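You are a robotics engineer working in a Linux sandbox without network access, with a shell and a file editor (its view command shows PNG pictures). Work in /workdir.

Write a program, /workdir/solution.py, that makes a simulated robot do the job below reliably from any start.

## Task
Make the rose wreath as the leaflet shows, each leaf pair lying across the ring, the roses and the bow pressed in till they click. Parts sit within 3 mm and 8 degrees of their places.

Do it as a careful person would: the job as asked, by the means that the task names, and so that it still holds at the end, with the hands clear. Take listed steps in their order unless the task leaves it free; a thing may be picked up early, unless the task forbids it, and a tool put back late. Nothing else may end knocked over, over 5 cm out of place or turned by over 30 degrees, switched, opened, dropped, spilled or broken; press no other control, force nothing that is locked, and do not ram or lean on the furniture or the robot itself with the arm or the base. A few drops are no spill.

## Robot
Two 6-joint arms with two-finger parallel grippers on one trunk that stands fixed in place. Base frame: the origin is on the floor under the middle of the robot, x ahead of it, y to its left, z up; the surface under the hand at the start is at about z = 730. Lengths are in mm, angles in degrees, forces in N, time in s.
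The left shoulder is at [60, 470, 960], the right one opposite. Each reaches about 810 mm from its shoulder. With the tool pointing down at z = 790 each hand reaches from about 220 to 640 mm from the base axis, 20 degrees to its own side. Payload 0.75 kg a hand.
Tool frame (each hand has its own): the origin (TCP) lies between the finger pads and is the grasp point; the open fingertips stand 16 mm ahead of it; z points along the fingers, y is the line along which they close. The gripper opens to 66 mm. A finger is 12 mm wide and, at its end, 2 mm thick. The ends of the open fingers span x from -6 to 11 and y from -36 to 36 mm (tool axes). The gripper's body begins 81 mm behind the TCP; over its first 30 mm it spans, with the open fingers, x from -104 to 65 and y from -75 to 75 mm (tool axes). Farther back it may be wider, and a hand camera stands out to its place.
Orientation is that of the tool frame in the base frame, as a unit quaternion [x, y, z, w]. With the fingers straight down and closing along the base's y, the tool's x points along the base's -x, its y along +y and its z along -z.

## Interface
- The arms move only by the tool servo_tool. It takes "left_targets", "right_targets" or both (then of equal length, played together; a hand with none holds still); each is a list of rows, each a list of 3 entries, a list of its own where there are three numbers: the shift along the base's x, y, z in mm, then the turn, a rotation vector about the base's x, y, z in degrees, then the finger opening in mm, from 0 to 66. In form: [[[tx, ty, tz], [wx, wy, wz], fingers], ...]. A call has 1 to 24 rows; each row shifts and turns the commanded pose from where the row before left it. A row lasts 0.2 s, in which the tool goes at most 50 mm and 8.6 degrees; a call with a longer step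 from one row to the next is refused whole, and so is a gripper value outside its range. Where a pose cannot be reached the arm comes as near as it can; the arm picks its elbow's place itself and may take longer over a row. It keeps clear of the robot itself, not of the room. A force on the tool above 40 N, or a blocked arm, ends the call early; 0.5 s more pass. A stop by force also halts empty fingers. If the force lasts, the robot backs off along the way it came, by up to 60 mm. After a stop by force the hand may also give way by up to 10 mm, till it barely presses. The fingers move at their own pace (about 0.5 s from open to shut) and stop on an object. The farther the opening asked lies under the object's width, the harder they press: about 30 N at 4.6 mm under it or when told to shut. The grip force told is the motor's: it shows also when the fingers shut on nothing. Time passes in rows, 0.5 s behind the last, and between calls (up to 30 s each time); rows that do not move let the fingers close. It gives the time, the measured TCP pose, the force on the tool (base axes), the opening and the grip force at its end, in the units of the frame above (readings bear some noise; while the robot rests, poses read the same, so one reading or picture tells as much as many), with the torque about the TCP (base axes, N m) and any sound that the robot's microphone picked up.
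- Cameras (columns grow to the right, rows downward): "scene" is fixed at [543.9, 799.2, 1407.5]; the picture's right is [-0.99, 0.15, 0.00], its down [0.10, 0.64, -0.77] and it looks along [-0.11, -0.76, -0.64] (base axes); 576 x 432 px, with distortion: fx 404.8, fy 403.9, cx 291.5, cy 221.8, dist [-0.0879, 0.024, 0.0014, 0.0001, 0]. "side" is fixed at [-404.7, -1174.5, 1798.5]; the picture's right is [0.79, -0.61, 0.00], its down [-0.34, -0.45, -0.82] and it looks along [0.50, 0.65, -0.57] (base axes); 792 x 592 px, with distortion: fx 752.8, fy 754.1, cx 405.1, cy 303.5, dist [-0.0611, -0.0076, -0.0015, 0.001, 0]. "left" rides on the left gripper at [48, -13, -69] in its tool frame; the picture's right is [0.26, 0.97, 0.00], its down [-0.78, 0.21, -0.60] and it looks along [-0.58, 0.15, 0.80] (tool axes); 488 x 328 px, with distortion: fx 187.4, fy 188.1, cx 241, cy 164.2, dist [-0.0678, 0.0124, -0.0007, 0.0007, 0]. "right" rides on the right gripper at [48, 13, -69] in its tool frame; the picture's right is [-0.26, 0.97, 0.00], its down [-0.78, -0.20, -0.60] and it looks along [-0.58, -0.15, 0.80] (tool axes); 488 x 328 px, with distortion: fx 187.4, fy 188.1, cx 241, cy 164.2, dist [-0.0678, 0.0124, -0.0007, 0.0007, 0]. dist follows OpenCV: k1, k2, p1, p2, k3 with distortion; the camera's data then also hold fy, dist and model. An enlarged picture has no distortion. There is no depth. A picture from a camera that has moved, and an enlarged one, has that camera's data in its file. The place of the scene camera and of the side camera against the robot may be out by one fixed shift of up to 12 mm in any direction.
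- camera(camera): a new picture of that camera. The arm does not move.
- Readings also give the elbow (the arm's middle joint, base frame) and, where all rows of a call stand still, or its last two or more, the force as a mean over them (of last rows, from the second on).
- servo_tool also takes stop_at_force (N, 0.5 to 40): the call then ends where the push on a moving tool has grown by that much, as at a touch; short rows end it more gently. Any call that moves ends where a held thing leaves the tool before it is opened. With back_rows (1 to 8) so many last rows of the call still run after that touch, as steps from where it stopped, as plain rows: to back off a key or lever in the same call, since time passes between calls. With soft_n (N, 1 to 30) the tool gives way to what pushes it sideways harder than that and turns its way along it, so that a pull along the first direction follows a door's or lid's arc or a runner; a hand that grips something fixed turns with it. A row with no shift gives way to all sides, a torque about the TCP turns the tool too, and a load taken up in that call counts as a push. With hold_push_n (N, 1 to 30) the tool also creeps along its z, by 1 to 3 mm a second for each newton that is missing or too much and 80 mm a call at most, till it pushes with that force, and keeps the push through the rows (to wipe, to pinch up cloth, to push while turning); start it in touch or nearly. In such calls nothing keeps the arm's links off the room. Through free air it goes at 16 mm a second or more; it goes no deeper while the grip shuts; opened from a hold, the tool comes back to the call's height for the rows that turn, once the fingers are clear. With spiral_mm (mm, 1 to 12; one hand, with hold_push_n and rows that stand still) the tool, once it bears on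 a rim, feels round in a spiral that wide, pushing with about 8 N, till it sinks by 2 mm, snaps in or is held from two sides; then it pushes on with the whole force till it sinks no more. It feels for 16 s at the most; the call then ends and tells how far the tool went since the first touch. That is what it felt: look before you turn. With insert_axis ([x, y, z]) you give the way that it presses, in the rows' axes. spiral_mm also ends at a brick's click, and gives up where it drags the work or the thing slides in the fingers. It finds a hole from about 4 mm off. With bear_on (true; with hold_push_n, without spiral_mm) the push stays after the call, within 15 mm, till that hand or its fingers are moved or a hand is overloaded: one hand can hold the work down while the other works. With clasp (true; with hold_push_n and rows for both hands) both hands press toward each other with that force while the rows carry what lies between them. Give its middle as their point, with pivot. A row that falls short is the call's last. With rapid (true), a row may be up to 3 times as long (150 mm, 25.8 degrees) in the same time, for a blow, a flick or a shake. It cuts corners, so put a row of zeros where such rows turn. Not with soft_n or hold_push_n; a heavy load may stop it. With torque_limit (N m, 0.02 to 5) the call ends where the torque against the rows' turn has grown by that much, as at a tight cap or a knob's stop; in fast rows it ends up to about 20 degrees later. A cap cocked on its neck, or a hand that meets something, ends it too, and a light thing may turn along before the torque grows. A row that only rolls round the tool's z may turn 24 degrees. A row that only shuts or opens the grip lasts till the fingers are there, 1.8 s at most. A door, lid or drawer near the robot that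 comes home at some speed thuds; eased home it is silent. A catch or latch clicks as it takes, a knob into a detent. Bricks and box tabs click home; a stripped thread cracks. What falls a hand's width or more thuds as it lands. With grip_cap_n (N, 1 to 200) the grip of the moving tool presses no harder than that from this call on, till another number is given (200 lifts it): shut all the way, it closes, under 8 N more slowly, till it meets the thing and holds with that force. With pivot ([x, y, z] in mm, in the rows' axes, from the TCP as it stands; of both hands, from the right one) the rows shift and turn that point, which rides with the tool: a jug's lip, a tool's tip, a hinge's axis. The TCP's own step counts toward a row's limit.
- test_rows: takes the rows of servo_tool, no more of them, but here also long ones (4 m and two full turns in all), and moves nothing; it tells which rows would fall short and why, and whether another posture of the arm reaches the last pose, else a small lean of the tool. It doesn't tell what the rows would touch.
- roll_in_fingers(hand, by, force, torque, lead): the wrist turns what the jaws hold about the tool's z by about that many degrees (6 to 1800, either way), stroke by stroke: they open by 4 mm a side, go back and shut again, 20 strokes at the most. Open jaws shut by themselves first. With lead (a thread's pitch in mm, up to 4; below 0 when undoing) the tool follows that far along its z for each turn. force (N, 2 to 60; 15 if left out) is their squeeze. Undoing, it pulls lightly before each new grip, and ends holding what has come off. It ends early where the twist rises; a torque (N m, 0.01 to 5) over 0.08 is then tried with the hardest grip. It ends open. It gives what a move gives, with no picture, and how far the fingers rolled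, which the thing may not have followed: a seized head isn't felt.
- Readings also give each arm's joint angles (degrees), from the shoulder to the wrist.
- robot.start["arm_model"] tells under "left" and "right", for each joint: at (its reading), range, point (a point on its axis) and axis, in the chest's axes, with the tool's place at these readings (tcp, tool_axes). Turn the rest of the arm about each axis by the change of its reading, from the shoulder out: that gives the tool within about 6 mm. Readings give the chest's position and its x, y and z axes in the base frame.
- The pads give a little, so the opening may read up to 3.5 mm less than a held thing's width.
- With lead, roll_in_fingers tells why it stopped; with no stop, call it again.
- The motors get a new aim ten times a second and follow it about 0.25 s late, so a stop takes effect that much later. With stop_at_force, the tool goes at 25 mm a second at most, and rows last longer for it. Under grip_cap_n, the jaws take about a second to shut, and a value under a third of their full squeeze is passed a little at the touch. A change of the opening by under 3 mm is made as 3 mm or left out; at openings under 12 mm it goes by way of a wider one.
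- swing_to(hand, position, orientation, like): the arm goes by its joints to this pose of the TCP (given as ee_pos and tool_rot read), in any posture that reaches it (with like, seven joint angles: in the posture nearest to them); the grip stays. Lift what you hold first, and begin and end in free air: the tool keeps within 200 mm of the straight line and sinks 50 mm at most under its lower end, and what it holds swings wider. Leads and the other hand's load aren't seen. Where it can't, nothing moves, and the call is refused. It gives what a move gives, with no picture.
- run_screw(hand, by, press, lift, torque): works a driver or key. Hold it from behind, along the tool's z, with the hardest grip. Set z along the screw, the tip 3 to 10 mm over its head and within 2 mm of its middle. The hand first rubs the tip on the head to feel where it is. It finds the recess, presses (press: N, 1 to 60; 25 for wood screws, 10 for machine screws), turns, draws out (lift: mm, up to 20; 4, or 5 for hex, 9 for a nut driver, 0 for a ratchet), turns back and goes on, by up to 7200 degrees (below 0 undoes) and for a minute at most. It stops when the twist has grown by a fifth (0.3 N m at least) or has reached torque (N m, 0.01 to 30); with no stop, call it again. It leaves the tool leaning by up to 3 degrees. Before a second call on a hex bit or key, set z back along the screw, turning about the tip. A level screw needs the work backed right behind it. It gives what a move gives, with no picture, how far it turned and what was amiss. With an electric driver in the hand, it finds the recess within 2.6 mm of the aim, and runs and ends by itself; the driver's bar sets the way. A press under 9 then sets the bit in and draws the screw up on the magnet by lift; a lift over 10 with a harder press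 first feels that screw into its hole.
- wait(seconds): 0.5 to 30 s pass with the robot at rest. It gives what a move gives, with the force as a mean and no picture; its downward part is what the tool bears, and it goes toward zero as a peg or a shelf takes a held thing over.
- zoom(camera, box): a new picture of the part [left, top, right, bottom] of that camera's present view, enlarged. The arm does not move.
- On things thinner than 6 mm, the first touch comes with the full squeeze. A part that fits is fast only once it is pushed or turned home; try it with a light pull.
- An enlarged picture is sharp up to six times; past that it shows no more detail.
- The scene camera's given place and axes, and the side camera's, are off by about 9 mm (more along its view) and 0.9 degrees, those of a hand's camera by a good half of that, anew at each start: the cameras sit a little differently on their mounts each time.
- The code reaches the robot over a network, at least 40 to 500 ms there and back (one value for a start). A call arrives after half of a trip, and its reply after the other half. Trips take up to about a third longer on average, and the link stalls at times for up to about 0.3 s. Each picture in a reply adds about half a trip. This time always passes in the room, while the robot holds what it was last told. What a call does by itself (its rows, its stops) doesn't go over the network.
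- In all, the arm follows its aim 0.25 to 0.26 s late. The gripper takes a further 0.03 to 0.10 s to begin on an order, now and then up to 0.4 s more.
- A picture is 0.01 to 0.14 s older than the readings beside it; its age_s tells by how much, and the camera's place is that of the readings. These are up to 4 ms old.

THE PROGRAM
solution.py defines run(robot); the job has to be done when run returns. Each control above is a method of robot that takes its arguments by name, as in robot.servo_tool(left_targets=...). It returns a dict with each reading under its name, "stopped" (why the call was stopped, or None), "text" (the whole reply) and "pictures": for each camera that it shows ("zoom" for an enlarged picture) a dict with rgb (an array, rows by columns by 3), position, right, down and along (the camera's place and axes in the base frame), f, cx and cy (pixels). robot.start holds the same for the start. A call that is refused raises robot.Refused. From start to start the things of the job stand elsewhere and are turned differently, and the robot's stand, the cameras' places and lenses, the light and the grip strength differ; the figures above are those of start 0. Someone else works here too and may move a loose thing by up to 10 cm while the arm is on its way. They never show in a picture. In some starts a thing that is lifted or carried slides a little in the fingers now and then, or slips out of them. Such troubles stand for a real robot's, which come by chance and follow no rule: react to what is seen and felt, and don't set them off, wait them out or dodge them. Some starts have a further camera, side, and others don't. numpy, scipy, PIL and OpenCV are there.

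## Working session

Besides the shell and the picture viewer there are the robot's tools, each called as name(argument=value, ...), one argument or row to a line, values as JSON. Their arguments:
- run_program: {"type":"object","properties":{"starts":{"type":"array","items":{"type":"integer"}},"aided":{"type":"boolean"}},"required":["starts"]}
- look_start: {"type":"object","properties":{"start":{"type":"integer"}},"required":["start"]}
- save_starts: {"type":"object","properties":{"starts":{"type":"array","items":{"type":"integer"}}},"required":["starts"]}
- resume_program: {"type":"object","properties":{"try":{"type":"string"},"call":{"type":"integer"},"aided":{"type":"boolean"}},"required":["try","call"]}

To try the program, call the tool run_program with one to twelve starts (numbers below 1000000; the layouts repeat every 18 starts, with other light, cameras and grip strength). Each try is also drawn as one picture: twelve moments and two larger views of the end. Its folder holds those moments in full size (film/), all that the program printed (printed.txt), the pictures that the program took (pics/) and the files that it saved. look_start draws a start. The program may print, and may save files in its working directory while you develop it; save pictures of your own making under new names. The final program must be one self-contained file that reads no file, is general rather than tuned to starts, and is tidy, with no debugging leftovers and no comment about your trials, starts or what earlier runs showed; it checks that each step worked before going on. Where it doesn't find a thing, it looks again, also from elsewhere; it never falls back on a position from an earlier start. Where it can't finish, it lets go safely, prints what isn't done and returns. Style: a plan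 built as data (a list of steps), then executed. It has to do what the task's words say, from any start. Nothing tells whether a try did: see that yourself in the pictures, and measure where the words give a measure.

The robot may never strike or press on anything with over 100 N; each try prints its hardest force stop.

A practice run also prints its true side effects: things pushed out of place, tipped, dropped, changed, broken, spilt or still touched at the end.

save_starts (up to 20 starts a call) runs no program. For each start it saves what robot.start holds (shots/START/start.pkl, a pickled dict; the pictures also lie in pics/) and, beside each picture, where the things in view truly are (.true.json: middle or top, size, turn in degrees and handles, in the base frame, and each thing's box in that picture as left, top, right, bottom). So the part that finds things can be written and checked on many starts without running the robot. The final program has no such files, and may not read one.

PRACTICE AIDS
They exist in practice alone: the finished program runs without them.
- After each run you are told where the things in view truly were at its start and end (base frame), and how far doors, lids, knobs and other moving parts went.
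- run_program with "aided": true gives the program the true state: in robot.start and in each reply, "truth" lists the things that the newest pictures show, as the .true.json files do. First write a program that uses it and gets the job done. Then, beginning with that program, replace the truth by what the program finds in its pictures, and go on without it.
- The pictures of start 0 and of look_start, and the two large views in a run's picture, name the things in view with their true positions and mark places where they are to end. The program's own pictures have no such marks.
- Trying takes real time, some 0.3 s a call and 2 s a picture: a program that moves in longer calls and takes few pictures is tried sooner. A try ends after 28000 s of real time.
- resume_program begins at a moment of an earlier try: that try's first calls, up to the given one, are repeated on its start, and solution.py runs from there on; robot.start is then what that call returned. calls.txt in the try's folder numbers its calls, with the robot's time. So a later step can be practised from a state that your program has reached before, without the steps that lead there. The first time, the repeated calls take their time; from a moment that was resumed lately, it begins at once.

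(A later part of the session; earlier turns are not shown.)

View /workdir/runs/002_start0/pics/002_zoom.png

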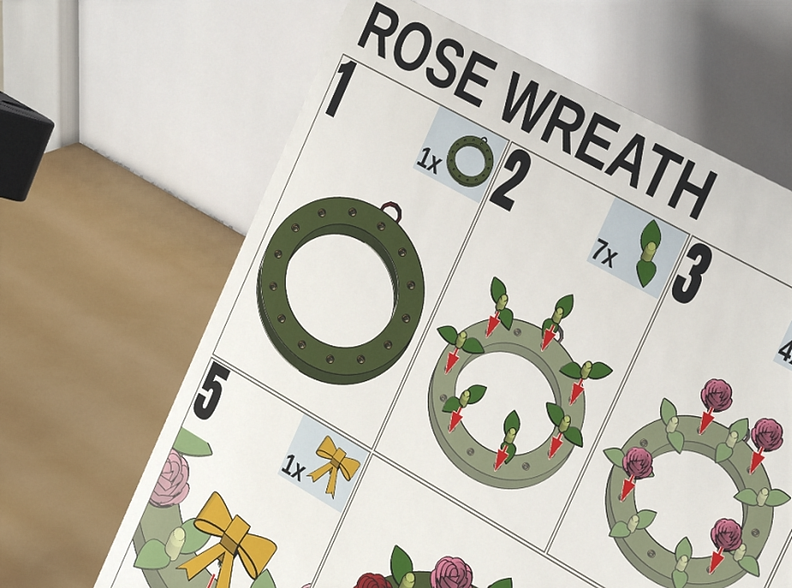

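View /workdir/runs/002_start0/pics/003_zoom.png

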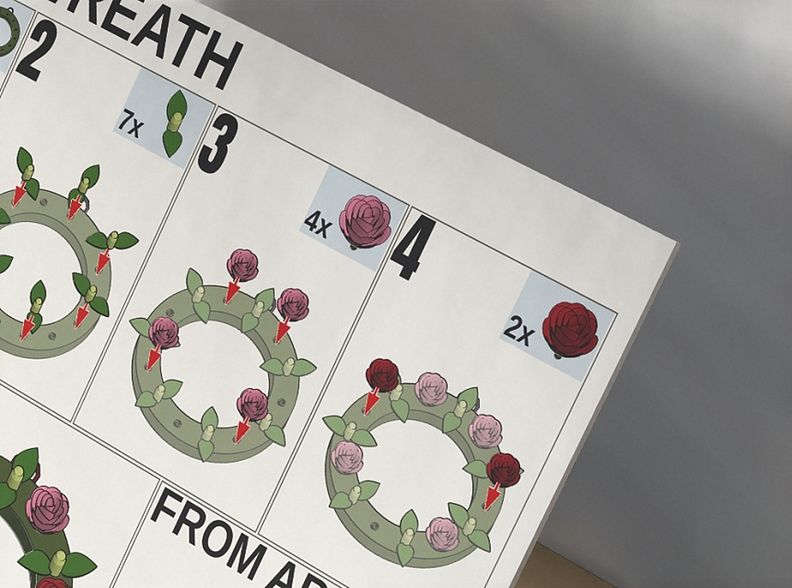

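View /workdir/runs/002_start0/pics/004_zoom.png

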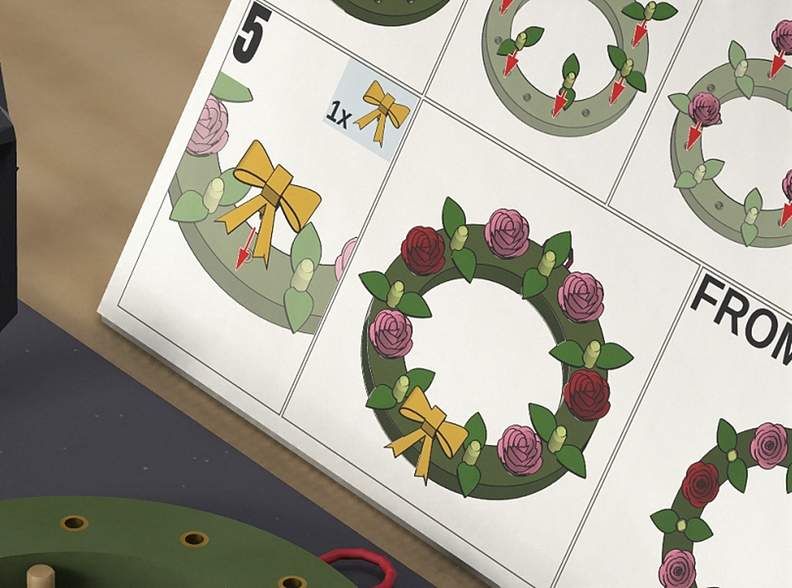

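View /workdir/runs/002_start0/pics/005_zoom.png

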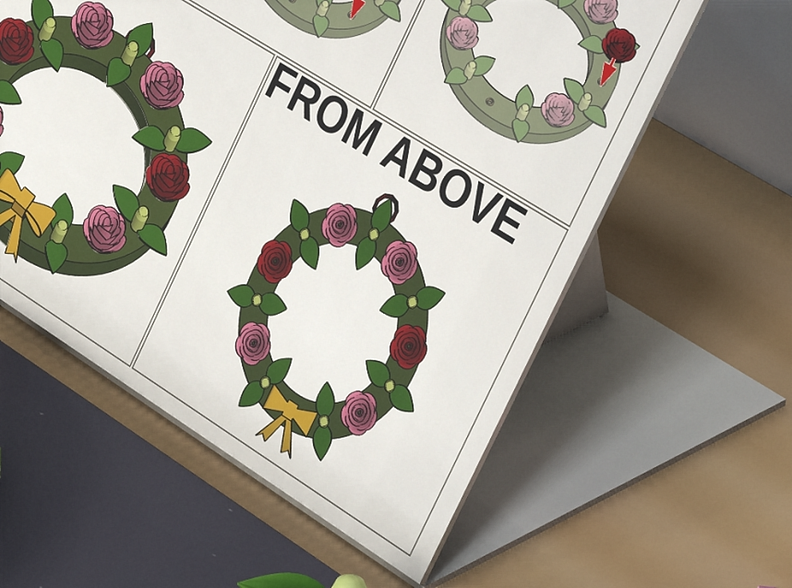

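View /workdir/runs/002_start0/pics/007_zoom.png

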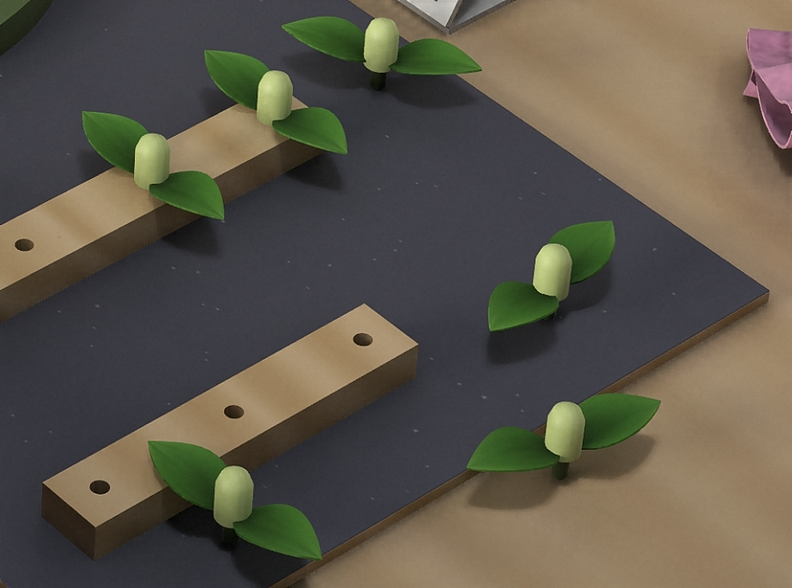

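View /workdir/runs/002_start0/pics/009_zoom.png

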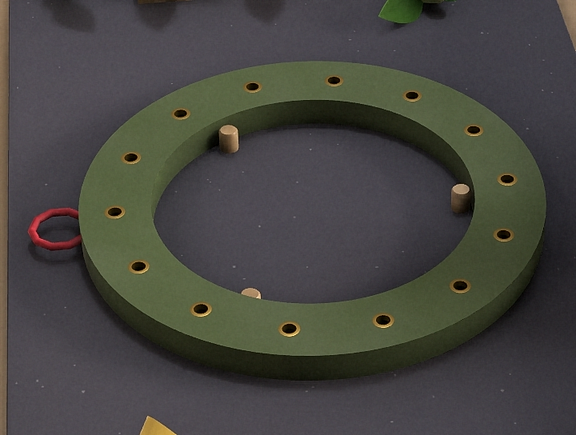

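View /workdir/runs/002_start0/pics/010_zoom.png

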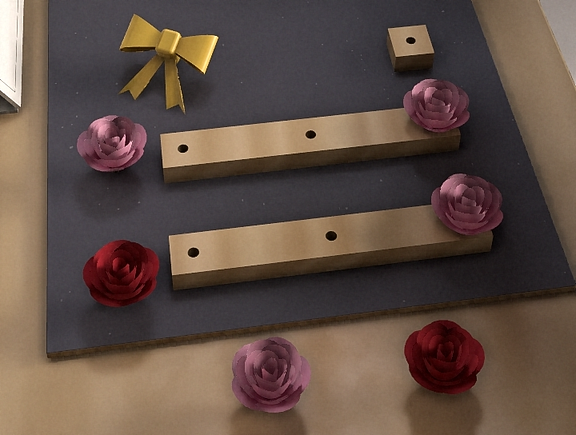

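```bash
cd /workdir; cat > summ.py <<'E'
import json,glob,pickle
for s in range(18):
    th={}
    for f in sorted(glob.glob(f'shots/{s}/pics/*.true.json')):
        for t in json.load(open(f))['things']:
            th[(t['name'],tuple(t['centre']))]=t
    st=pickle.load(open(f'shots/{s}/start.pkl','rb'))
    print('== start',s, list(st['pictures']), st['left_ee_pos'], st['right_ee_pos'], st['chest position'], st['chest axes'][0], st['pictures']['scene']['position'], st['pictures']['scene']['rgb'].shape, st['pictures']['left']['f'],st['pictures']['left']['rgb'].shape)
    for k,t in sorted(th.items()):
        print('   ',t['name'],t['centre'],t['size'],'yaw',t['yaw'],'tilt',t['tilt'],t['foot_top_z'])
E
python3 summ.py
python3 - <<'E'
import cv2,numpy as np
ims=[cv2.resize(cv2.imread(f'/workdir/shots/{s}/pics/000_scene.png'),(576,432)) for s in range(18)]
for k in range(2):
    cv2.imwrite(f'/workdir/pics/all{k}.png',np.vstack([np.hstack(ims[k*9+i*3:k*9+i*3+3]) for i in range(3)]))
E
```

```text
== start 0 ['scene', 'right', 'left', 'side'] [322.9, 145.3, 1051.9] [276.2, -84.6, 1054.8] [-0.0, 0.1, 960.0] [1.0, 0.0004, 0.0] [ 543.9  799.2 1407.5] (432, 576, 3) 187.4 (328, 488, 3)
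    leaf pair [378.0, -376.0, 752.0] [80.0, 23.0, 33.0] yaw 96.0 tilt 0 [736.0, 769.0]
    leaf pair [381.0, -189.0, 745.0] [80.0, 23.0, 33.0] yaw 33.0 tilt 65 [727.0, 762.0]
    leaf pair [473.0, -225.0, 755.0] [80.0, 23.0, 33.0] yaw -90.0 tilt 0 [739.0, 772.0]
    leaf pair [496.0, -418.0, 746.0] [80.0, 23.0, 33.0] yaw -13.0 tilt 0 [730.0, 763.0]
    leaf pair [535.0, -225.0, 755.0] [80.0, 23.0, 33.0] yaw -90.0 tilt 0 [739.0, 772.0]
    leaf pair [548.0, -360.0, 752.0] [80.0, 23.0, 33.0] yaw 12.0 tilt 0 [736.0, 769.0]
    leaf pair [593.0, -223.0, 752.0] [80.0, 23.0, 33.0] yaw 122.0 tilt 0 [736.0, 769.0]
    pink rose [364.0, 275.0, 759.0] [44.0, 44.0, 39.0] yaw -90.0 tilt 0 [739.0, 778.0]
    pink rose [364.0, 355.0, 759.0] [44.0, 44.0, 39.0] yaw -90.0 tilt 0 [739.0, 778.0]
    pink rose [499.0, 444.0, 750.0] [44.0, 44.0, 39.0] yaw -116.0 tilt 0 [730.0, 769.0]
    pink rose [578.0, 276.0, 756.0] [44.0, 44.0, 39.0] yaw 130.0 tilt 0 [736.0, 775.0]
    red rose [401.0, 448.0, 750.0] [44.0, 44.0, 39.0] yaw 36.0 tilt 0 [730.0, 769.0]
    red rose [578.0, 372.0, 756.0] [44.0, 44.0, 39.0] yaw -16.0 tilt 0 [736.0, 775.0]
    ribbon bow [541.0, 198.0, 747.0] [65.0, 56.0, 35.0] yaw 152.0 tilt 22 [721.0, 774.0]
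    wreath project board [464.0, 0.0, 741.0] [800.0, 320.0, 22.0] yaw -90.0 tilt 0 [730.0, 752.0]
    wreath ring [483.0, 0.0, 744.0] [236.0, 263.0, 16.0] yaw -90.0 tilt 0 [736.0, 752.0]
== start 1 ['scene', 'right', 'left', 'side'] [347.3, 61.5, 979.7] [365.8, -200.9, 1012.9] [-0.0, 0.0, 960.0] [1.0, 0.0, 0.0] [ 662.3 -751.1 1474. ] (432, 576, 3) 187.4 (328, 488, 3)
    leaf pair [237.0, -305.0, 746.0] [80.0, 23.0, 33.0] yaw 98.0 tilt 0 [730.0, 763.0]
    leaf pair [298.0, -243.0, 745.0] [80.0, 23.0, 33.0] yaw -148.0 tilt 65 [727.0, 762.0]
    leaf pair [317.0, -493.0, 746.0] [80.0, 23.0, 33.0] yaw -168.0 tilt 0 [730.0, 763.0]
    leaf pair [365.0, -350.0, 752.0] [80.0, 23.0, 33.0] yaw -130.0 tilt 0 [736.0, 769.0]
    leaf pair [429.0, -493.0, 746.0] [80.0, 23.0, 33.0] yaw 102.0 tilt 0 [730.0, 763.0]
    leaf pair [519.0, -416.0, 752.0] [80.0, 23.0, 33.0] yaw -164.0 tilt 0 [736.0, 769.0]
    leaf pair [525.0, -331.0, 752.0] [80.0, 23.0, 33.0] yaw 146.0 tilt 0 [736.0, 769.0]
    pink rose [305.0, 388.0, 750.0] [44.0, 44.0, 39.0] yaw 134.0 tilt 0 [730.0, 769.0]
    pink rose [325.0, 269.0, 756.0] [44.0, 44.0, 39.0] yaw 44.0 tilt 0 [736.0, 775.0]
    pink rose [520.0, 391.0, 750.0] [44.0, 44.0, 39.0] yaw 93.0 tilt 0 [730.0, 769.0]
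    pink rose [526.0, 227.0, 756.0] [44.0, 44.0, 39.0] yaw 156.0 tilt 0 [736.0, 775.0]
    red rose [386.0, 368.0, 744.0] [44.0, 44.0, 39.0] yaw 24.0 tilt 62 [707.0, 781.0]
    red rose [399.0, 224.0, 759.0] [44.0, 44.0, 39.0] yaw -90.0 tilt 0 [739.0, 778.0]
    ribbon bow [280.0, 129.0, 747.0] [65.0, 56.0, 35.0] yaw -113.0 tilt 23 [718.0, 777.0]
    wreath project board [414.0, -50.0, 741.0] [800.0, 320.0, 22.0] yaw -90.0 tilt 0 [730.0, 752.0]
    wreath ring [433.0, -50.0, 744.0] [236.0, 263.0, 16.0] yaw -90.0 tilt 0 [736.0, 752.0]
== start 2 ['scene', 'right', 'left', 'side'] [343.7, 79.8, 998.1] [356.8, -216.6, 1044.4] [-0.1, -0.1, 960.1] [1.0, 0.0, 0.0] [-266.3  694.7 2312.3] (432, 576, 3) 187.4 (328, 488, 3)
    leaf pair [364.0, -293.0, 752.0] [80.0, 23.0, 33.0] yaw 84.0 tilt 0 [736.0, 769.0]
    leaf pair [399.0, -390.0, 755.0] [80.0, 23.0, 33.0] yaw -90.0 tilt 0 [739.0, 772.0]
    leaf pair [436.0, -490.0, 746.0] [80.0, 23.0, 33.0] yaw -116.0 tilt 0 [730.0, 763.0]
    leaf pair [461.0, -275.0, 755.0] [80.0, 23.0, 33.0] yaw -90.0 tilt 0 [739.0, 772.0]
    leaf pair [523.0, -275.0, 755.0] [80.0, 23.0, 33.0] yaw -90.0 tilt 0 [739.0, 772.0]
    leaf pair [585.0, -415.0, 752.0] [80.0, 23.0, 33.0] yaw -58.0 tilt 0 [736.0, 769.0]
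    leaf pair [619.0, -284.0, 752.0] [80.0, 23.0, 33.0] yaw -114.0 tilt 0 [736.0, 769.0]
    pink rose [422.0, 264.0, 756.0] [44.0, 44.0, 39.0] yaw 165.0 tilt 0 [736.0, 775.0]
    pink rose [499.0, 367.0, 750.0] [44.0, 44.0, 39.0] yaw -38.0 tilt 0 [730.0, 769.0]
    pink rose [627.0, 276.0, 756.0] [44.0, 44.0, 39.0] yaw 60.0 tilt 0 [736.0, 775.0]
    pink rose [638.0, 391.0, 750.0] [44.0, 44.0, 39.0] yaw 140.0 tilt 0 [730.0, 769.0]
    red rose [404.0, 368.0, 750.0] [44.0, 44.0, 39.0] yaw 72.0 tilt 0 [730.0, 769.0]
    red rose [499.0, 224.0, 759.0] [44.0, 44.0, 39.0] yaw -90.0 tilt 0 [739.0, 778.0]
    ribbon bow [458.0, 132.0, 747.0] [65.0, 56.0, 35.0] yaw 44.0 tilt 22 [721.0, 774.0]
    wreath project board [514.0, -50.0, 741.0] [800.0, 320.0, 22.0] yaw -90.0 tilt 0 [730.0, 752.0]
    wreath ring [533.0, -50.0, 744.0] [236.0, 263.0, 16.0] yaw -90.0 tilt 0 [736.0, 752.0]
== start 3 ['scene', 'right', 'left', 'side'] [339.0, 97.1, 981.3] [464.9, -343.2, 994.7] [-0.1, -0.1, 959.7] [1.0, 0.0, 0.0] [-185.2  704.5 1893.4] (432, 576, 3) 187.4 (328, 488, 3)
    leaf pair [309.0, -333.0, 743.0] [80.0, 23.0, 33.0] yaw 79.0 tilt 55 [724.0, 762.0]
    leaf pair [349.0, -340.0, 755.0] [80.0, 23.0, 33.0] yaw -90.0 tilt 0 [739.0, 772.0]
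    leaf pair [381.0, -449.0, 746.0] [80.0, 23.0, 33.0] yaw 63.0 tilt 0 [730.0, 763.0]
    leaf pair [411.0, -340.0, 755.0] [80.0, 23.0, 33.0] yaw -90.0 tilt 0 [739.0, 772.0]
    leaf pair [411.0, -225.0, 755.0] [80.0, 23.0, 33.0] yaw -90.0 tilt 0 [739.0, 772.0]
    leaf pair [465.0, -419.0, 746.0] [80.0, 23.0, 33.0] yaw 79.0 tilt 0 [730.0, 763.0]
    leaf pair [561.0, -278.0, 752.0] [80.0, 23.0, 33.0] yaw 78.0 tilt 0 [736.0, 769.0]
    pink rose [415.0, 394.0, 756.0] [44.0, 44.0, 39.0] yaw -36.0 tilt 0 [736.0, 775.0]
    pink rose [485.0, 433.0, 750.0] [44.0, 44.0, 39.0] yaw 177.0 tilt 0 [730.0, 769.0]
    pink rose [585.0, 442.0, 750.0] [44.0, 44.0, 39.0] yaw -31.0 tilt 0 [730.0, 769.0]
    pink rose [588.0, 272.0, 756.0] [44.0, 44.0, 39.0] yaw -147.0 tilt 0 [736.0, 775.0]
    red rose [449.0, 274.0, 759.0] [44.0, 44.0, 39.0] yaw -90.0 tilt 0 [739.0, 778.0]
    red rose [585.0, 356.0, 756.0] [44.0, 44.0, 39.0] yaw -163.0 tilt 0 [736.0, 775.0]
    ribbon bow [350.0, 200.0, 756.0] [65.0, 56.0, 35.0] yaw -90.0 tilt 0 [739.0, 774.0]
    wreath project board [464.0, 0.0, 741.0] [800.0, 320.0, 22.0] yaw -90.0 tilt 0 [730.0, 752.0]
    wreath ring [483.0, 0.0, 744.0] [236.0, 263.0, 16.0] yaw -90.0 tilt 0 [736.0, 752.0]
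== start 4 ['scene', 'right', 'left', 'side'] [314.5, 162.3, 1029.4] [279.9, -66.6, 946.6] [0.0, 0.0, 960.1] [1.0, 0.0, 0.0] [ 306.6 -514.2 1583.4] (432, 576, 3) 187.4 (328, 488, 3)
    leaf pair [360.0, -225.0, 752.0] [80.0, 23.0, 33.0] yaw -94.0 tilt 0 [736.0, 769.0]
    leaf pair [399.0, -125.0, 755.0] [80.0, 23.0, 33.0] yaw -90.0 tilt 0 [739.0, 772.0]
    leaf pair [415.0, -271.0, 752.0] [80.0, 23.0, 33.0] yaw -95.0 tilt 0 [736.0, 769.0]
    leaf pair [461.0, -240.0, 755.0] [80.0, 23.0, 33.0] yaw -90.0 tilt 0 [739.0, 772.0]
    leaf pair [472.0, -100.0, 752.0] [80.0, 23.0, 33.0] yaw -48.0 tilt 0 [736.0, 769.0]
    leaf pair [571.0, -283.0, 752.0] [80.0, 23.0, 33.0] yaw -154.0 tilt 0 [736.0, 769.0]
    leaf pair [630.0, -160.0, 752.0] [80.0, 23.0, 33.0] yaw -148.0 tilt 0 [736.0, 769.0]
    pink rose [394.0, 415.0, 756.0] [44.0, 44.0, 39.0] yaw 38.0 tilt 0 [736.0, 775.0]
    pink rose [416.0, 536.0, 750.0] [44.0, 44.0, 39.0] yaw -44.0 tilt 0 [730.0, 769.0]
    pink rose [496.0, 547.0, 750.0] [44.0, 44.0, 39.0] yaw -73.0 tilt 0 [730.0, 769.0]
    pink rose [640.0, 520.0, 750.0] [44.0, 44.0, 39.0] yaw 82.0 tilt 0 [730.0, 769.0]
    red rose [499.0, 374.0, 759.0] [44.0, 44.0, 39.0] yaw -90.0 tilt 0 [739.0, 778.0]
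    red rose [499.0, 454.0, 759.0] [44.0, 44.0, 39.0] yaw -90.0 tilt 0 [739.0, 778.0]
    ribbon bow [501.0, 298.0, 747.0] [65.0, 56.0, 35.0] yaw 106.0 tilt 22 [721.0, 774.0]
    wreath project board [514.0, 100.0, 741.0] [800.0, 320.0, 22.0] yaw -90.0 tilt 0 [730.0, 752.0]
    wreath ring [533.0, 100.0, 744.0] [236.0, 263.0, 16.0] yaw -90.0 tilt 0 [736.0, 752.0]
== start 5 ['scene', 'right', 'left', 'side'] [346.4, 233.8, 1034.4] [340.5, -90.5, 1022.0] [0.1, 0.0, 960.0] [1.0, 0.0004, 0.0] [ -133.5 -1047.8  2049.3] (432, 576, 3) 187.4 (328, 488, 3)
    leaf pair [277.0, -111.0, 752.0] [80.0, 23.0, 33.0] yaw 102.0 tilt 0 [736.0, 769.0]
    leaf pair [320.0, -265.0, 752.0] [80.0, 23.0, 33.0] yaw -143.0 tilt 0 [736.0, 769.0]
    leaf pair [341.0, -344.0, 746.0] [80.0, 23.0, 33.0] yaw -173.0 tilt 0 [730.0, 763.0]
    leaf pair [454.0, -151.0, 749.0] [80.0, 23.0, 33.0] yaw 66.0 tilt 44 [715.0, 783.0]
    leaf pair [481.0, -283.0, 752.0] [80.0, 23.0, 33.0] yaw -22.0 tilt 0 [736.0, 769.0]
    leaf pair [519.0, -126.0, 752.0] [80.0, 23.0, 33.0] yaw -126.0 tilt 0 [736.0, 769.0]
    leaf pair [538.0, -203.0, 752.0] [80.0, 23.0, 33.0] yaw 169.0 tilt 0 [736.0, 769.0]
    pink rose [314.0, 374.0, 759.0] [44.0, 44.0, 39.0] yaw -90.0 tilt 0 [739.0, 778.0]
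    pink rose [314.0, 454.0, 759.0] [44.0, 44.0, 39.0] yaw -90.0 tilt 0 [739.0, 778.0]
    pink rose [448.0, 520.0, 750.0] [44.0, 44.0, 39.0] yaw 131.0 tilt 0 [730.0, 769.0]
    pink rose [484.0, 375.0, 759.0] [44.0, 44.0, 39.0] yaw -90.0 tilt 0 [739.0, 778.0]
    red rose [340.0, 545.0, 750.0] [44.0, 44.0, 39.0] yaw 138.0 tilt 0 [730.0, 769.0]
    red rose [399.0, 375.0, 759.0] [44.0, 44.0, 39.0] yaw -90.0 tilt 0 [739.0, 778.0]
    ribbon bow [431.0, 274.0, 747.0] [65.0, 56.0, 35.0] yaw 67.0 tilt 22 [721.0, 774.0]
    wreath project board [414.0, 100.0, 741.0] [800.0, 320.0, 22.0] yaw -90.0 tilt 0 [730.0, 752.0]
    wreath ring [433.0, 100.0, 744.0] [236.0, 263.0, 16.0] yaw -90.0 tilt 0 [736.0, 752.0]
== start 6 ['scene', 'right', 'left', 'side'] [369.6, 195.1, 1027.9] [391.3, -142.2, 967.6] [0.2, -0.2, 960.0] [1.0, 0.0004, 0.0] [ 240.1 -503.8 1649.9] (432, 576, 3) 187.4 (328, 488, 3)
    leaf pair [362.0, -392.0, 746.0] [80.0, 23.0, 33.0] yaw 8.0 tilt 0 [730.0, 763.0]
    leaf pair [371.0, -207.0, 752.0] [80.0, 23.0, 33.0] yaw -16.0 tilt 0 [736.0, 769.0]
    leaf pair [461.0, -290.0, 755.0] [80.0, 23.0, 33.0] yaw -90.0 tilt 0 [739.0, 772.0]
    leaf pair [470.0, -381.0, 746.0] [80.0, 23.0, 33.0] yaw 167.0 tilt 0 [730.0, 763.0]
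    leaf pair [523.0, -175.0, 755.0] [80.0, 23.0, 33.0] yaw -90.0 tilt 0 [739.0, 772.0]
    leaf pair [556.0, -315.0, 752.0] [80.0, 23.0, 33.0] yaw 103.0 tilt 0 [736.0, 769.0]
    leaf pair [608.0, -221.0, 752.0] [80.0, 23.0, 33.0] yaw 51.0 tilt 0 [736.0, 769.0]
    pink rose [394.0, 463.0, 750.0] [44.0, 44.0, 39.0] yaw -119.0 tilt 0 [730.0, 769.0]
    pink rose [409.0, 358.0, 756.0] [44.0, 44.0, 39.0] yaw -60.0 tilt 0 [736.0, 775.0]
    pink rose [638.0, 465.0, 750.0] [44.0, 44.0, 39.0] yaw -120.0 tilt 0 [730.0, 769.0]
    pink rose [639.0, 394.0, 756.0] [44.0, 44.0, 39.0] yaw 88.0 tilt 0 [736.0, 775.0]
    red rose [499.0, 405.0, 759.0] [44.0, 44.0, 39.0] yaw -90.0 tilt 0 [739.0, 778.0]
    red rose [523.0, 495.0, 750.0] [44.0, 44.0, 39.0] yaw 85.0 tilt 0 [730.0, 769.0]
    ribbon bow [482.0, 251.0, 747.0] [65.0, 56.0, 35.0] yaw -135.0 tilt 22 [721.0, 774.0]
    wreath project board [514.0, 50.0, 741.0] [800.0, 320.0, 22.0] yaw -90.0 tilt 0 [730.0, 752.0]
    wreath ring [533.0, 50.0, 744.0] [236.0, 263.0, 16.0] yaw -90.0 tilt 0 [736.0, 752.0]
== start 7 ['scene', 'right', 'left', 'side'] [276.1, 88.5, 1071.1] [386.8, -153.1, 946.5] [-0.1, 0.1, 960.0] [1.0, 0.0004, 0.0] [ 103.8  823.1 1414.1] (432, 576, 3) 187.4 (328, 488, 3)
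    leaf pair [372.0, -378.0, 746.0] [80.0, 23.0, 33.0] yaw 160.0 tilt 0 [730.0, 763.0]
    leaf pair [399.0, -290.0, 755.0] [80.0, 23.0, 33.0] yaw -90.0 tilt 0 [739.0, 772.0]
    leaf pair [409.0, -206.0, 745.0] [80.0, 23.0, 33.0] yaw 148.0 tilt 65 [727.0, 762.0]
    leaf pair [476.0, -365.0, 746.0] [80.0, 23.0, 33.0] yaw 5.0 tilt 0 [730.0, 763.0]
    leaf pair [523.0, -175.0, 755.0] [80.0, 23.0, 33.0] yaw -90.0 tilt 0 [739.0, 772.0]
    leaf pair [567.0, -308.0, 752.0] [80.0, 23.0, 33.0] yaw -120.0 tilt 0 [736.0, 769.0]
    leaf pair [647.0, -210.0, 752.0] [80.0, 23.0, 33.0] yaw 12.0 tilt 0 [736.0, 769.0]
    pink rose [418.0, 468.0, 750.0] [44.0, 44.0, 39.0] yaw 10.0 tilt 0 [730.0, 769.0]
    pink rose [527.0, 500.0, 750.0] [44.0, 44.0, 39.0] yaw 57.0 tilt 0 [730.0, 769.0]
    pink rose [632.0, 444.0, 747.0] [44.0, 44.0, 39.0] yaw 179.0 tilt 48 [713.0, 782.0]
    pink rose [636.0, 387.0, 756.0] [44.0, 44.0, 39.0] yaw -164.0 tilt 0 [736.0, 775.0]
    red rose [499.0, 325.0, 759.0] [44.0, 44.0, 39.0] yaw -90.0 tilt 0 [739.0, 778.0]
    red rose [499.0, 405.0, 759.0] [44.0, 44.0, 39.0] yaw -90.0 tilt 0 [739.0, 778.0]
    ribbon bow [606.0, 231.0, 747.0] [65.0, 56.0, 35.0] yaw 142.0 tilt 22 [721.0, 774.0]
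    wreath project board [514.0, 50.0, 741.0] [800.0, 320.0, 22.0] yaw -90.0 tilt 0 [730.0, 752.0]
    wreath ring [533.0, 50.0, 744.0] [236.0, 263.0, 16.0] yaw -90.0 tilt 0 [736.0, 752.0]
== start 8 ['scene', 'right', 'left', 'side'] [275.9, 87.9, 1052.9] [389.3, -264.4, 1026.9] [0.0, -0.0, 959.9] [1.0, 0.0, 0.0] [ 412.5  677.8 1562.3] (432, 576, 3) 187.4 (328, 488, 3)
    leaf pair [286.0, -310.0, 739.0] [80.0, 23.0, 33.0] yaw -94.0 tilt 65 [721.0, 756.0]
    leaf pair [352.0, -438.0, 746.0] [80.0, 23.0, 33.0] yaw 24.0 tilt 0 [730.0, 763.0]
    leaf pair [470.0, -192.0, 745.0] [80.0, 23.0, 33.0] yaw 162.0 tilt 65 [727.0, 762.0]
    leaf pair [487.0, -309.0, 745.0] [80.0, 23.0, 33.0] yaw 147.0 tilt 65 [727.0, 762.0]
    leaf pair [529.0, -398.0, 743.0] [80.0, 23.0, 33.0] yaw -156.0 tilt 55 [724.0, 762.0]
    leaf pair [535.0, -225.0, 755.0] [80.0, 23.0, 33.0] yaw -90.0 tilt 0 [739.0, 772.0]
    leaf pair [593.0, -314.0, 752.0] [80.0, 23.0, 33.0] yaw 103.0 tilt 0 [736.0, 769.0]
    pink rose [364.0, 354.0, 759.0] [44.0, 44.0, 39.0] yaw -90.0 tilt 0 [739.0, 778.0]
    pink rose [372.0, 433.0, 750.0] [44.0, 44.0, 39.0] yaw -99.0 tilt 0 [730.0, 769.0]
    pink rose [523.0, 439.0, 750.0] [44.0, 44.0, 39.0] yaw 13.0 tilt 0 [730.0, 769.0]
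    pink rose [587.0, 317.0, 756.0] [44.0, 44.0, 39.0] yaw 90.0 tilt 0 [736.0, 775.0]
    red rose [445.0, 415.0, 750.0] [44.0, 44.0, 39.0] yaw 172.0 tilt 0 [730.0, 769.0]
    red rose [449.0, 274.0, 759.0] [44.0, 44.0, 39.0] yaw -90.0 tilt 0 [739.0, 778.0]
    ribbon bow [418.0, 172.0, 747.0] [65.0, 56.0, 35.0] yaw 180.0 tilt 22 [721.0, 774.0]
    wreath project board [464.0, 0.0, 741.0] [800.0, 320.0, 22.0] yaw -90.0 tilt 0 [730.0, 752.0]
    wreath ring [483.0, 0.0, 744.0] [236.0, 263.0, 16.0] yaw -90.0 tilt 0 [736.0, 752.0]
== start 9 ['scene', 'right', 'left', 'side'] [391.5, 143.6, 975.4] [326.3, -135.7, 1025.9] [-0.1, 0.0, 959.8] [1.0, 0.0, 0.0] [-169.   852.5 2243.9] (432, 576, 3) 187.4 (328, 488, 3)
    leaf pair [324.0, -206.0, 752.0] [80.0, 23.0, 33.0] yaw 89.0 tilt 0 [736.0, 769.0]
    leaf pair [349.0, -340.0, 755.0] [80.0, 23.0, 33.0] yaw -90.0 tilt 0 [739.0, 772.0]
    leaf pair [411.0, -225.0, 755.0] [80.0, 23.0, 33.0] yaw -90.0 tilt 0 [739.0, 772.0]
    leaf pair [425.0, -375.0, 745.0] [80.0, 23.0, 33.0] yaw 34.0 tilt 65 [727.0, 762.0]
    leaf pair [500.0, -280.0, 752.0] [80.0, 23.0, 33.0] yaw 83.0 tilt 0 [736.0, 769.0]
    leaf pair [558.0, -341.0, 752.0] [80.0, 23.0, 33.0] yaw -65.0 tilt 0 [736.0, 769.0]
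    leaf pair [598.0, -254.0, 752.0] [80.0, 23.0, 33.0] yaw -174.0 tilt 0 [736.0, 769.0]
    pink rose [364.0, 274.0, 759.0] [44.0, 44.0, 39.0] yaw -90.0 tilt 0 [739.0, 778.0]
    pink rose [364.0, 354.0, 759.0] [44.0, 44.0, 39.0] yaw -90.0 tilt 0 [739.0, 778.0]
    pink rose [528.0, 417.0, 750.0] [44.0, 44.0, 39.0] yaw 9.0 tilt 0 [730.0, 769.0]
    pink rose [534.0, 274.0, 759.0] [44.0, 44.0, 39.0] yaw -90.0 tilt 0 [739.0, 778.0]
    red rose [405.0, 439.0, 750.0] [44.0, 44.0, 39.0] yaw -73.0 tilt 0 [730.0, 769.0]
    red rose [449.0, 274.0, 759.0] [44.0, 44.0, 39.0] yaw -90.0 tilt 0 [739.0, 778.0]
    ribbon bow [417.0, 181.0, 747.0] [65.0, 56.0, 35.0] yaw 104.0 tilt 22 [721.0, 774.0]
    wreath project board [464.0, 0.0, 741.0] [800.0, 320.0, 22.0] yaw -90.0 tilt 0 [730.0, 752.0]
    wreath ring [483.0, 0.0, 744.0] [236.0, 263.0, 16.0] yaw -90.0 tilt 0 [736.0, 752.0]
== start 10 ['scene', 'right', 'left', 'side'] [340.4, 95.7, 1044.4] [381.7, -248.5, 974.6] [0.1, -0.2, 960.2] [1.0, 0.0, 0.0] [-465.4 -922.6 2030.5] (432, 576, 3) 187.4 (328, 488, 3)
    leaf pair [383.0, -322.0, 752.0] [80.0, 23.0, 33.0] yaw -87.0 tilt 0 [736.0, 769.0]
    leaf pair [401.0, -431.0, 752.0] [80.0, 23.0, 33.0] yaw 82.0 tilt 0 [736.0, 769.0]
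    leaf pair [461.0, -275.0, 755.0] [80.0, 23.0, 33.0] yaw -90.0 tilt 0 [739.0, 772.0]
    leaf pair [487.0, -447.0, 752.0] [80.0, 23.0, 33.0] yaw -62.0 tilt 0 [736.0, 769.0]
    leaf pair [573.0, -397.0, 752.0] [80.0, 23.0, 33.0] yaw -105.0 tilt 0 [736.0, 769.0]
    leaf pair [624.0, -415.0, 752.0] [80.0, 23.0, 33.0] yaw 86.0 tilt 0 [736.0, 769.0]
    leaf pair [669.0, -302.0, 752.0] [80.0, 23.0, 33.0] yaw 178.0 tilt 0 [736.0, 769.0]
    pink rose [414.0, 304.0, 759.0] [44.0, 44.0, 39.0] yaw -90.0 tilt 0 [739.0, 778.0]
    pink rose [564.0, 395.0, 750.0] [44.0, 44.0, 39.0] yaw -135.0 tilt 0 [730.0, 769.0]
    pink rose [584.0, 304.0, 759.0] [44.0, 44.0, 39.0] yaw -90.0 tilt 0 [739.0, 778.0]
    pink rose [623.0, 230.0, 756.0] [44.0, 44.0, 39.0] yaw 28.0 tilt 0 [736.0, 775.0]
    red rose [415.0, 392.0, 750.0] [44.0, 44.0, 39.0] yaw -176.0 tilt 0 [730.0, 769.0]
    red rose [487.0, 261.0, 756.0] [44.0, 44.0, 39.0] yaw -46.0 tilt 0 [736.0, 775.0]
    ribbon bow [411.0, 114.0, 751.0] [65.0, 56.0, 35.0] yaw -60.0 tilt 41 [715.0, 788.0]
    wreath project board [514.0, -50.0, 741.0] [800.0, 320.0, 22.0] yaw -90.0 tilt 0 [730.0, 752.0]
    wreath ring [533.0, -50.0, 744.0] [236.0, 263.0, 16.0] yaw -90.0 tilt 0 [736.0, 752.0]
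== start 11 ['scene', 'right', 'left', 'side'] [318.1, 155.6, 1043.9] [324.5, -138.9, 989.1] [0.1, -0.0, 959.9] [1.0, 0.0, 0.0] [ 129.   841.7 1415.6] (432, 576, 3) 187.4 (328, 488, 3)
    leaf pair [286.0, -242.0, 752.0] [80.0, 23.0, 33.0] yaw 161.0 tilt 0 [736.0, 769.0]
    leaf pair [303.0, -322.0, 752.0] [80.0, 23.0, 33.0] yaw 67.0 tilt 0 [736.0, 769.0]
    leaf pair [361.0, -290.0, 755.0] [80.0, 23.0, 33.0] yaw -90.0 tilt 0 [739.0, 772.0]
    leaf pair [361.0, -175.0, 755.0] [80.0, 23.0, 33.0] yaw -90.0 tilt 0 [739.0, 772.0]
    leaf pair [433.0, -326.0, 752.0] [80.0, 23.0, 33.0] yaw 174.0 tilt 0 [736.0, 769.0]
    leaf pair [529.0, -275.0, 752.0] [80.0, 23.0, 33.0] yaw 32.0 tilt 0 [736.0, 769.0]
    leaf pair [565.0, -202.0, 752.0] [80.0, 23.0, 33.0] yaw 17.0 tilt 0 [736.0, 769.0]
    pink rose [314.0, 324.0, 759.0] [44.0, 44.0, 39.0] yaw -90.0 tilt 0 [739.0, 778.0]
    pink rose [376.0, 496.0, 750.0] [44.0, 44.0, 39.0] yaw 165.0 tilt 0 [730.0, 769.0]
    pink rose [484.0, 324.0, 759.0] [44.0, 44.0, 39.0] yaw -90.0 tilt 0 [739.0, 778.0]
    pink rose [542.0, 426.0, 756.0] [44.0, 44.0, 39.0] yaw -156.0 tilt 0 [736.0, 775.0]
    red rose [399.0, 404.0, 759.0] [44.0, 44.0, 39.0] yaw -90.0 tilt 0 [739.0, 778.0]
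    red rose [514.0, 500.0, 750.0] [44.0, 44.0, 39.0] yaw 28.0 tilt 0 [730.0, 769.0]
    ribbon bow [349.0, 234.0, 753.0] [65.0, 56.0, 35.0] yaw -88.0 tilt 1 [735.0, 772.0]
    wreath project board [414.0, 50.0, 741.0] [800.0, 320.0, 22.0] yaw -90.0 tilt 0 [730.0, 752.0]
    wreath ring [433.0, 50.0, 744.0] [236.0, 263.0, 16.0] yaw -90.0 tilt 0 [736.0, 752.0]
== start 12 ['scene', 'right', 'left', 'side'] [280.1, 73.2, 1069.5] [367.2, -196.4, 998.3] [-0.1, 0.1, 959.9] [1.0, 0.0, 0.0] [  32.2 1008.4 1556.8] (432, 576, 3) 187.4 (328, 488, 3)
    leaf pair [366.0, -252.0, 752.0] [80.0, 23.0, 33.0] yaw 139.0 tilt 0 [736.0, 769.0]
    leaf pair [399.0, -390.0, 755.0] [80.0, 23.0, 33.0] yaw -90.0 tilt 0 [739.0, 772.0]
    leaf pair [463.0, -302.0, 749.0] [80.0, 23.0, 33.0] yaw 61.0 tilt 46 [716.0, 782.0]
    leaf pair [504.0, -491.0, 746.0] [80.0, 23.0, 33.0] yaw 170.0 tilt 0 [730.0, 763.0]
    leaf pair [539.0, -366.0, 752.0] [80.0, 23.0, 33.0] yaw 44.0 tilt 0 [736.0, 769.0]
    leaf pair [609.0, -390.0, 752.0] [80.0, 23.0, 33.0] yaw -77.0 tilt 0 [736.0, 769.0]
    leaf pair [653.0, -292.0, 752.0] [80.0, 23.0, 33.0] yaw -65.0 tilt 0 [736.0, 769.0]
    pink rose [414.0, 224.0, 759.0] [44.0, 44.0, 39.0] yaw -90.0 tilt 0 [739.0, 778.0]
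    pink rose [414.0, 304.0, 759.0] [44.0, 44.0, 39.0] yaw -90.0 tilt 0 [739.0, 778.0]
    pink rose [465.0, 396.0, 750.0] [44.0, 44.0, 39.0] yaw 5.0 tilt 0 [730.0, 769.0]
    pink rose [621.0, 235.0, 756.0] [44.0, 44.0, 39.0] yaw 129.0 tilt 0 [736.0, 775.0]
    red rose [499.0, 224.0, 759.0] [44.0, 44.0, 39.0] yaw -90.0 tilt 0 [739.0, 778.0]
    red rose [499.0, 304.0, 759.0] [44.0, 44.0, 39.0] yaw -90.0 tilt 0 [739.0, 778.0]
    ribbon bow [511.0, 135.0, 747.0] [65.0, 56.0, 35.0] yaw -46.0 tilt 22 [721.0, 774.0]
    wreath project board [514.0, -50.0, 741.0] [800.0, 320.0, 22.0] yaw -90.0 tilt 0 [730.0, 752.0]
    wreath ring [533.0, -50.0, 744.0] [236.0, 263.0, 16.0] yaw -90.0 tilt 0 [736.0, 752.0]
== start 13 ['scene', 'right', 'left', 'side'] [327.3, 134.3, 1052.7] [269.6, -105.6, 1061.9] [-0.1, -0.1, 959.9] [1.0, 0.0, 0.0] [ 176.5 -750.7 1424.6] (432, 576, 3) 187.4 (328, 488, 3)
    leaf pair [295.0, -274.0, 746.0] [80.0, 23.0, 33.0] yaw -89.0 tilt 0 [730.0, 763.0]
    leaf pair [349.0, -340.0, 755.0] [80.0, 23.0, 33.0] yaw -90.0 tilt 0 [739.0, 772.0]
    leaf pair [411.0, -340.0, 755.0] [80.0, 23.0, 33.0] yaw -90.0 tilt 0 [739.0, 772.0]
    leaf pair [429.0, -198.0, 748.0] [80.0, 23.0, 33.0] yaw 119.0 tilt 47 [715.0, 782.0]
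    leaf pair [473.0, -225.0, 755.0] [80.0, 23.0, 33.0] yaw -90.0 tilt 0 [739.0, 772.0]
    leaf pair [516.0, -388.0, 752.0] [80.0, 23.0, 33.0] yaw 29.0 tilt 0 [736.0, 769.0]
    leaf pair [573.0, -220.0, 745.0] [80.0, 23.0, 33.0] yaw 67.0 tilt 65 [727.0, 762.0]
    pink rose [345.0, 309.0, 756.0] [44.0, 44.0, 39.0] yaw -12.0 tilt 0 [736.0, 775.0]
    pink rose [347.0, 415.0, 750.0] [44.0, 44.0, 39.0] yaw -86.0 tilt 0 [730.0, 769.0]
    pink rose [423.0, 415.0, 750.0] [44.0, 44.0, 39.0] yaw 178.0 tilt 0 [730.0, 769.0]
    pink rose [585.0, 420.0, 750.0] [44.0, 44.0, 39.0] yaw 133.0 tilt 0 [730.0, 769.0]
    red rose [510.0, 438.0, 750.0] [44.0, 44.0, 39.0] yaw 41.0 tilt 0 [730.0, 769.0]
    red rose [563.0, 307.0, 756.0] [44.0, 44.0, 39.0] yaw -154.0 tilt 0 [736.0, 775.0]
    ribbon bow [343.0, 174.0, 753.0] [65.0, 56.0, 35.0] yaw -173.0 tilt 1 [735.0, 772.0]
    wreath project board [464.0, 0.0, 741.0] [800.0, 320.0, 22.0] yaw -90.0 tilt 0 [730.0, 752.0]
    wreath ring [483.0, 0.0, 744.0] [236.0, 263.0, 16.0] yaw -90.0 tilt 0 [736.0, 752.0]
== start 14 ['scene', 'right', 'left', 'side'] [322.7, 145.3, 1056.1] [330.0, -124.8, 1045.1] [-0.0, 0.0, 960.0] [1.0, 0.0, 0.0] [  17.5 1079.3 1603.8] (432, 576, 3) 187.4 (328, 488, 3)
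    leaf pair [362.0, -158.0, 744.0] [80.0, 23.0, 33.0] yaw -111.0 tilt 67 [726.0, 763.0]
    leaf pair [391.0, -341.0, 752.0] [80.0, 23.0, 33.0] yaw -124.0 tilt 0 [736.0, 769.0]
    leaf pair [461.0, -290.0, 755.0] [80.0, 23.0, 33.0] yaw -90.0 tilt 0 [739.0, 772.0]
    leaf pair [461.0, -175.0, 755.0] [80.0, 23.0, 33.0] yaw -90.0 tilt 0 [739.0, 772.0]
    leaf pair [505.0, -389.0, 746.0] [80.0, 23.0, 33.0] yaw -6.0 tilt 0 [730.0, 763.0]
    leaf pair [573.0, -281.0, 752.0] [80.0, 23.0, 33.0] yaw 62.0 tilt 0 [736.0, 769.0]
    leaf pair [649.0, -243.0, 752.0] [80.0, 23.0, 33.0] yaw 115.0 tilt 0 [736.0, 769.0]
    pink rose [414.0, 324.0, 759.0] [44.0, 44.0, 39.0] yaw -90.0 tilt 0 [739.0, 778.0]
    pink rose [414.0, 404.0, 759.0] [44.0, 44.0, 39.0] yaw -90.0 tilt 0 [739.0, 778.0]
    pink rose [481.0, 499.0, 750.0] [44.0, 44.0, 39.0] yaw 31.0 tilt 0 [730.0, 769.0]
    pink rose [644.0, 385.0, 756.0] [44.0, 44.0, 39.0] yaw -64.0 tilt 0 [736.0, 775.0]
    red rose [556.0, 369.0, 756.0] [44.0, 44.0, 39.0] yaw -89.0 tilt 0 [736.0, 775.0]
    red rose [579.0, 496.0, 750.0] [44.0, 44.0, 39.0] yaw -45.0 tilt 0 [730.0, 769.0]
    ribbon bow [538.0, 240.0, 747.0] [65.0, 56.0, 35.0] yaw -134.0 tilt 22 [721.0, 774.0]
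    wreath project board [514.0, 50.0, 741.0] [800.0, 320.0, 22.0] yaw -90.0 tilt 0 [730.0, 752.0]
    wreath ring [533.0, 50.0, 744.0] [236.0, 263.0, 16.0] yaw -90.0 tilt 0 [736.0, 752.0]
== start 15 ['scene', 'right', 'left', 'side'] [287.8, 16.5, 1052.6] [450.5, -330.7, 974.1] [-0.1, -0.3, 959.9] [1.0, 0.0, 0.0] [ 756.3  926.8 1668.8] (432, 576, 3) 187.4 (328, 488, 3)
    leaf pair [291.0, -395.0, 746.0] [80.0, 23.0, 33.0] yaw 83.0 tilt 0 [730.0, 763.0]
    leaf pair [324.0, -483.0, 752.0] [80.0, 23.0, 33.0] yaw -15.0 tilt 0 [736.0, 769.0]
    leaf pair [370.0, -538.0, 746.0] [80.0, 23.0, 33.0] yaw -11.0 tilt 0 [730.0, 763.0]
    leaf pair [405.0, -361.0, 752.0] [80.0, 23.0, 33.0] yaw -95.0 tilt 0 [736.0, 769.0]
    leaf pair [472.0, -308.0, 755.0] [80.0, 23.0, 33.0] yaw 93.0 tilt 1 [738.0, 773.0]
    leaf pair [539.0, -452.0, 752.0] [80.0, 23.0, 33.0] yaw -135.0 tilt 0 [736.0, 769.0]
    leaf pair [574.0, -345.0, 752.0] [80.0, 23.0, 33.0] yaw -39.0 tilt 0 [736.0, 769.0]
    pink rose [364.0, 254.0, 759.0] [44.0, 44.0, 39.0] yaw -90.0 tilt 0 [739.0, 778.0]
    pink rose [481.0, 318.0, 750.0] [44.0, 44.0, 39.0] yaw 21.0 tilt 0 [730.0, 769.0]
    pink rose [534.0, 174.0, 759.0] [44.0, 44.0, 39.0] yaw -90.0 tilt 0 [739.0, 778.0]
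    pink rose [573.0, 270.0, 756.0] [44.0, 44.0, 39.0] yaw 131.0 tilt 0 [736.0, 775.0]
    red rose [449.0, 174.0, 759.0] [44.0, 44.0, 39.0] yaw -90.0 tilt 0 [739.0, 778.0]
    red rose [607.0, 361.0, 750.0] [44.0, 44.0, 39.0] yaw -64.0 tilt 0 [730.0, 769.0]
    ribbon bow [322.0, 80.0, 749.0] [65.0, 56.0, 35.0] yaw -39.0 tilt 42 [713.0, 785.0]
    wreath project board [464.0, -100.0, 741.0] [800.0, 320.0, 22.0] yaw -90.0 tilt 0 [730.0, 752.0]
    wreath ring [483.0, -100.0, 744.0] [236.0, 263.0, 16.0] yaw -90.0 tilt 0 [736.0, 752.0]
== start 16 ['scene', 'right', 'left', 'side'] [333.0, 117.3, 1004.8] [365.8, -200.4, 995.6] [-0.0, -0.0, 960.1] [1.0, 0.0, 0.0] [ 750.6 -635.5 1490.1] (432, 576, 3) 187.4 (328, 488, 3)
    leaf pair [355.0, -274.0, 752.0] [80.0, 23.0, 33.0] yaw 93.0 tilt 0 [736.0, 769.0]
    leaf pair [399.0, -290.0, 755.0] [80.0, 23.0, 33.0] yaw -90.0 tilt 0 [739.0, 772.0]
    leaf pair [461.0, -290.0, 755.0] [80.0, 23.0, 33.0] yaw -90.0 tilt 0 [739.0, 772.0]
    leaf pair [461.0, -175.0, 755.0] [80.0, 23.0, 33.0] yaw -90.0 tilt 0 [739.0, 772.0]
    leaf pair [548.0, -148.0, 752.0] [80.0, 23.0, 33.0] yaw -66.0 tilt 0 [736.0, 769.0]
    leaf pair [553.0, -389.0, 746.0] [80.0, 23.0, 33.0] yaw -30.0 tilt 0 [730.0, 763.0]
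    leaf pair [620.0, -293.0, 752.0] [80.0, 23.0, 33.0] yaw -60.0 tilt 0 [736.0, 769.0]
    pink rose [414.0, 324.0, 759.0] [44.0, 44.0, 39.0] yaw -90.0 tilt 0 [739.0, 778.0]
    pink rose [414.0, 404.0, 759.0] [44.0, 44.0, 39.0] yaw -90.0 tilt 0 [739.0, 778.0]
    pink rose [416.0, 492.0, 750.0] [44.0, 44.0, 39.0] yaw -56.0 tilt 0 [730.0, 769.0]
    pink rose [637.0, 433.0, 756.0] [44.0, 44.0, 39.0] yaw -41.0 tilt 0 [736.0, 775.0]
    red rose [499.0, 404.0, 759.0] [44.0, 44.0, 39.0] yaw -90.0 tilt 0 [739.0, 778.0]
    red rose [542.0, 497.0, 750.0] [44.0, 44.0, 39.0] yaw -76.0 tilt 0 [730.0, 769.0]
    ribbon bow [464.0, 231.0, 747.0] [65.0, 56.0, 35.0] yaw -81.0 tilt 22 [721.0, 774.0]
    wreath project board [514.0, 50.0, 741.0] [800.0, 320.0, 22.0] yaw -90.0 tilt 0 [730.0, 752.0]
    wreath ring [533.0, 50.0, 744.0] [236.0, 263.0, 16.0] yaw -90.0 tilt 0 [736.0, 752.0]
== start 17 ['scene', 'right', 'left', 'side'] [373.2, 188.3, 1015.2] [269.9, -101.8, 1067.0] [0.0, -0.1, 960.0] [1.0, 0.0, 0.0] [  55.3  784.4 1902.5] (432, 576, 3) 187.4 (328, 488, 3)
    leaf pair [314.0, -216.0, 752.0] [80.0, 23.0, 33.0] yaw 57.0 tilt 0 [736.0, 769.0]
    leaf pair [403.0, -432.0, 746.0] [80.0, 23.0, 33.0] yaw -56.0 tilt 0 [730.0, 763.0]
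    leaf pair [438.0, -307.0, 745.0] [80.0, 23.0, 33.0] yaw -14.0 tilt 65 [727.0, 762.0]
    leaf pair [473.0, -225.0, 755.0] [80.0, 23.0, 33.0] yaw -90.0 tilt 0 [739.0, 772.0]
    leaf pair [495.0, -419.0, 739.0] [80.0, 23.0, 33.0] yaw 161.0 tilt 65 [721.0, 756.0]
    leaf pair [535.0, -225.0, 755.0] [80.0, 23.0, 33.0] yaw -90.0 tilt 0 [739.0, 772.0]
    leaf pair [607.0, -298.0, 752.0] [80.0, 23.0, 33.0] yaw 62.0 tilt 0 [736.0, 769.0]
    pink rose [364.0, 274.0, 759.0] [44.0, 44.0, 39.0] yaw -90.0 tilt 0 [739.0, 778.0]
    pink rose [364.0, 354.0, 759.0] [44.0, 44.0, 39.0] yaw -90.0 tilt 0 [739.0, 778.0]
    pink rose [369.0, 448.0, 750.0] [44.0, 44.0, 39.0] yaw -35.0 tilt 0 [730.0, 769.0]
    pink rose [575.0, 340.0, 756.0] [44.0, 44.0, 39.0] yaw -177.0 tilt 0 [736.0, 775.0]
    red rose [444.0, 432.0, 750.0] [44.0, 44.0, 39.0] yaw -167.0 tilt 0 [730.0, 769.0]
    red rose [525.0, 424.0, 750.0] [44.0, 44.0, 39.0] yaw -63.0 tilt 0 [730.0, 769.0]
    ribbon bow [365.0, 183.0, 753.0] [65.0, 56.0, 35.0] yaw -141.0 tilt 1 [735.0, 772.0]
    wreath project board [464.0, 0.0, 741.0] [800.0, 320.0, 22.0] yaw -90.0 tilt 0 [730.0, 752.0]
    wreath ring [483.0, 0.0, 744.0] [236.0, 263.0, 16.0] yaw -90.0 tilt 0 [736.0, 752.0]
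```

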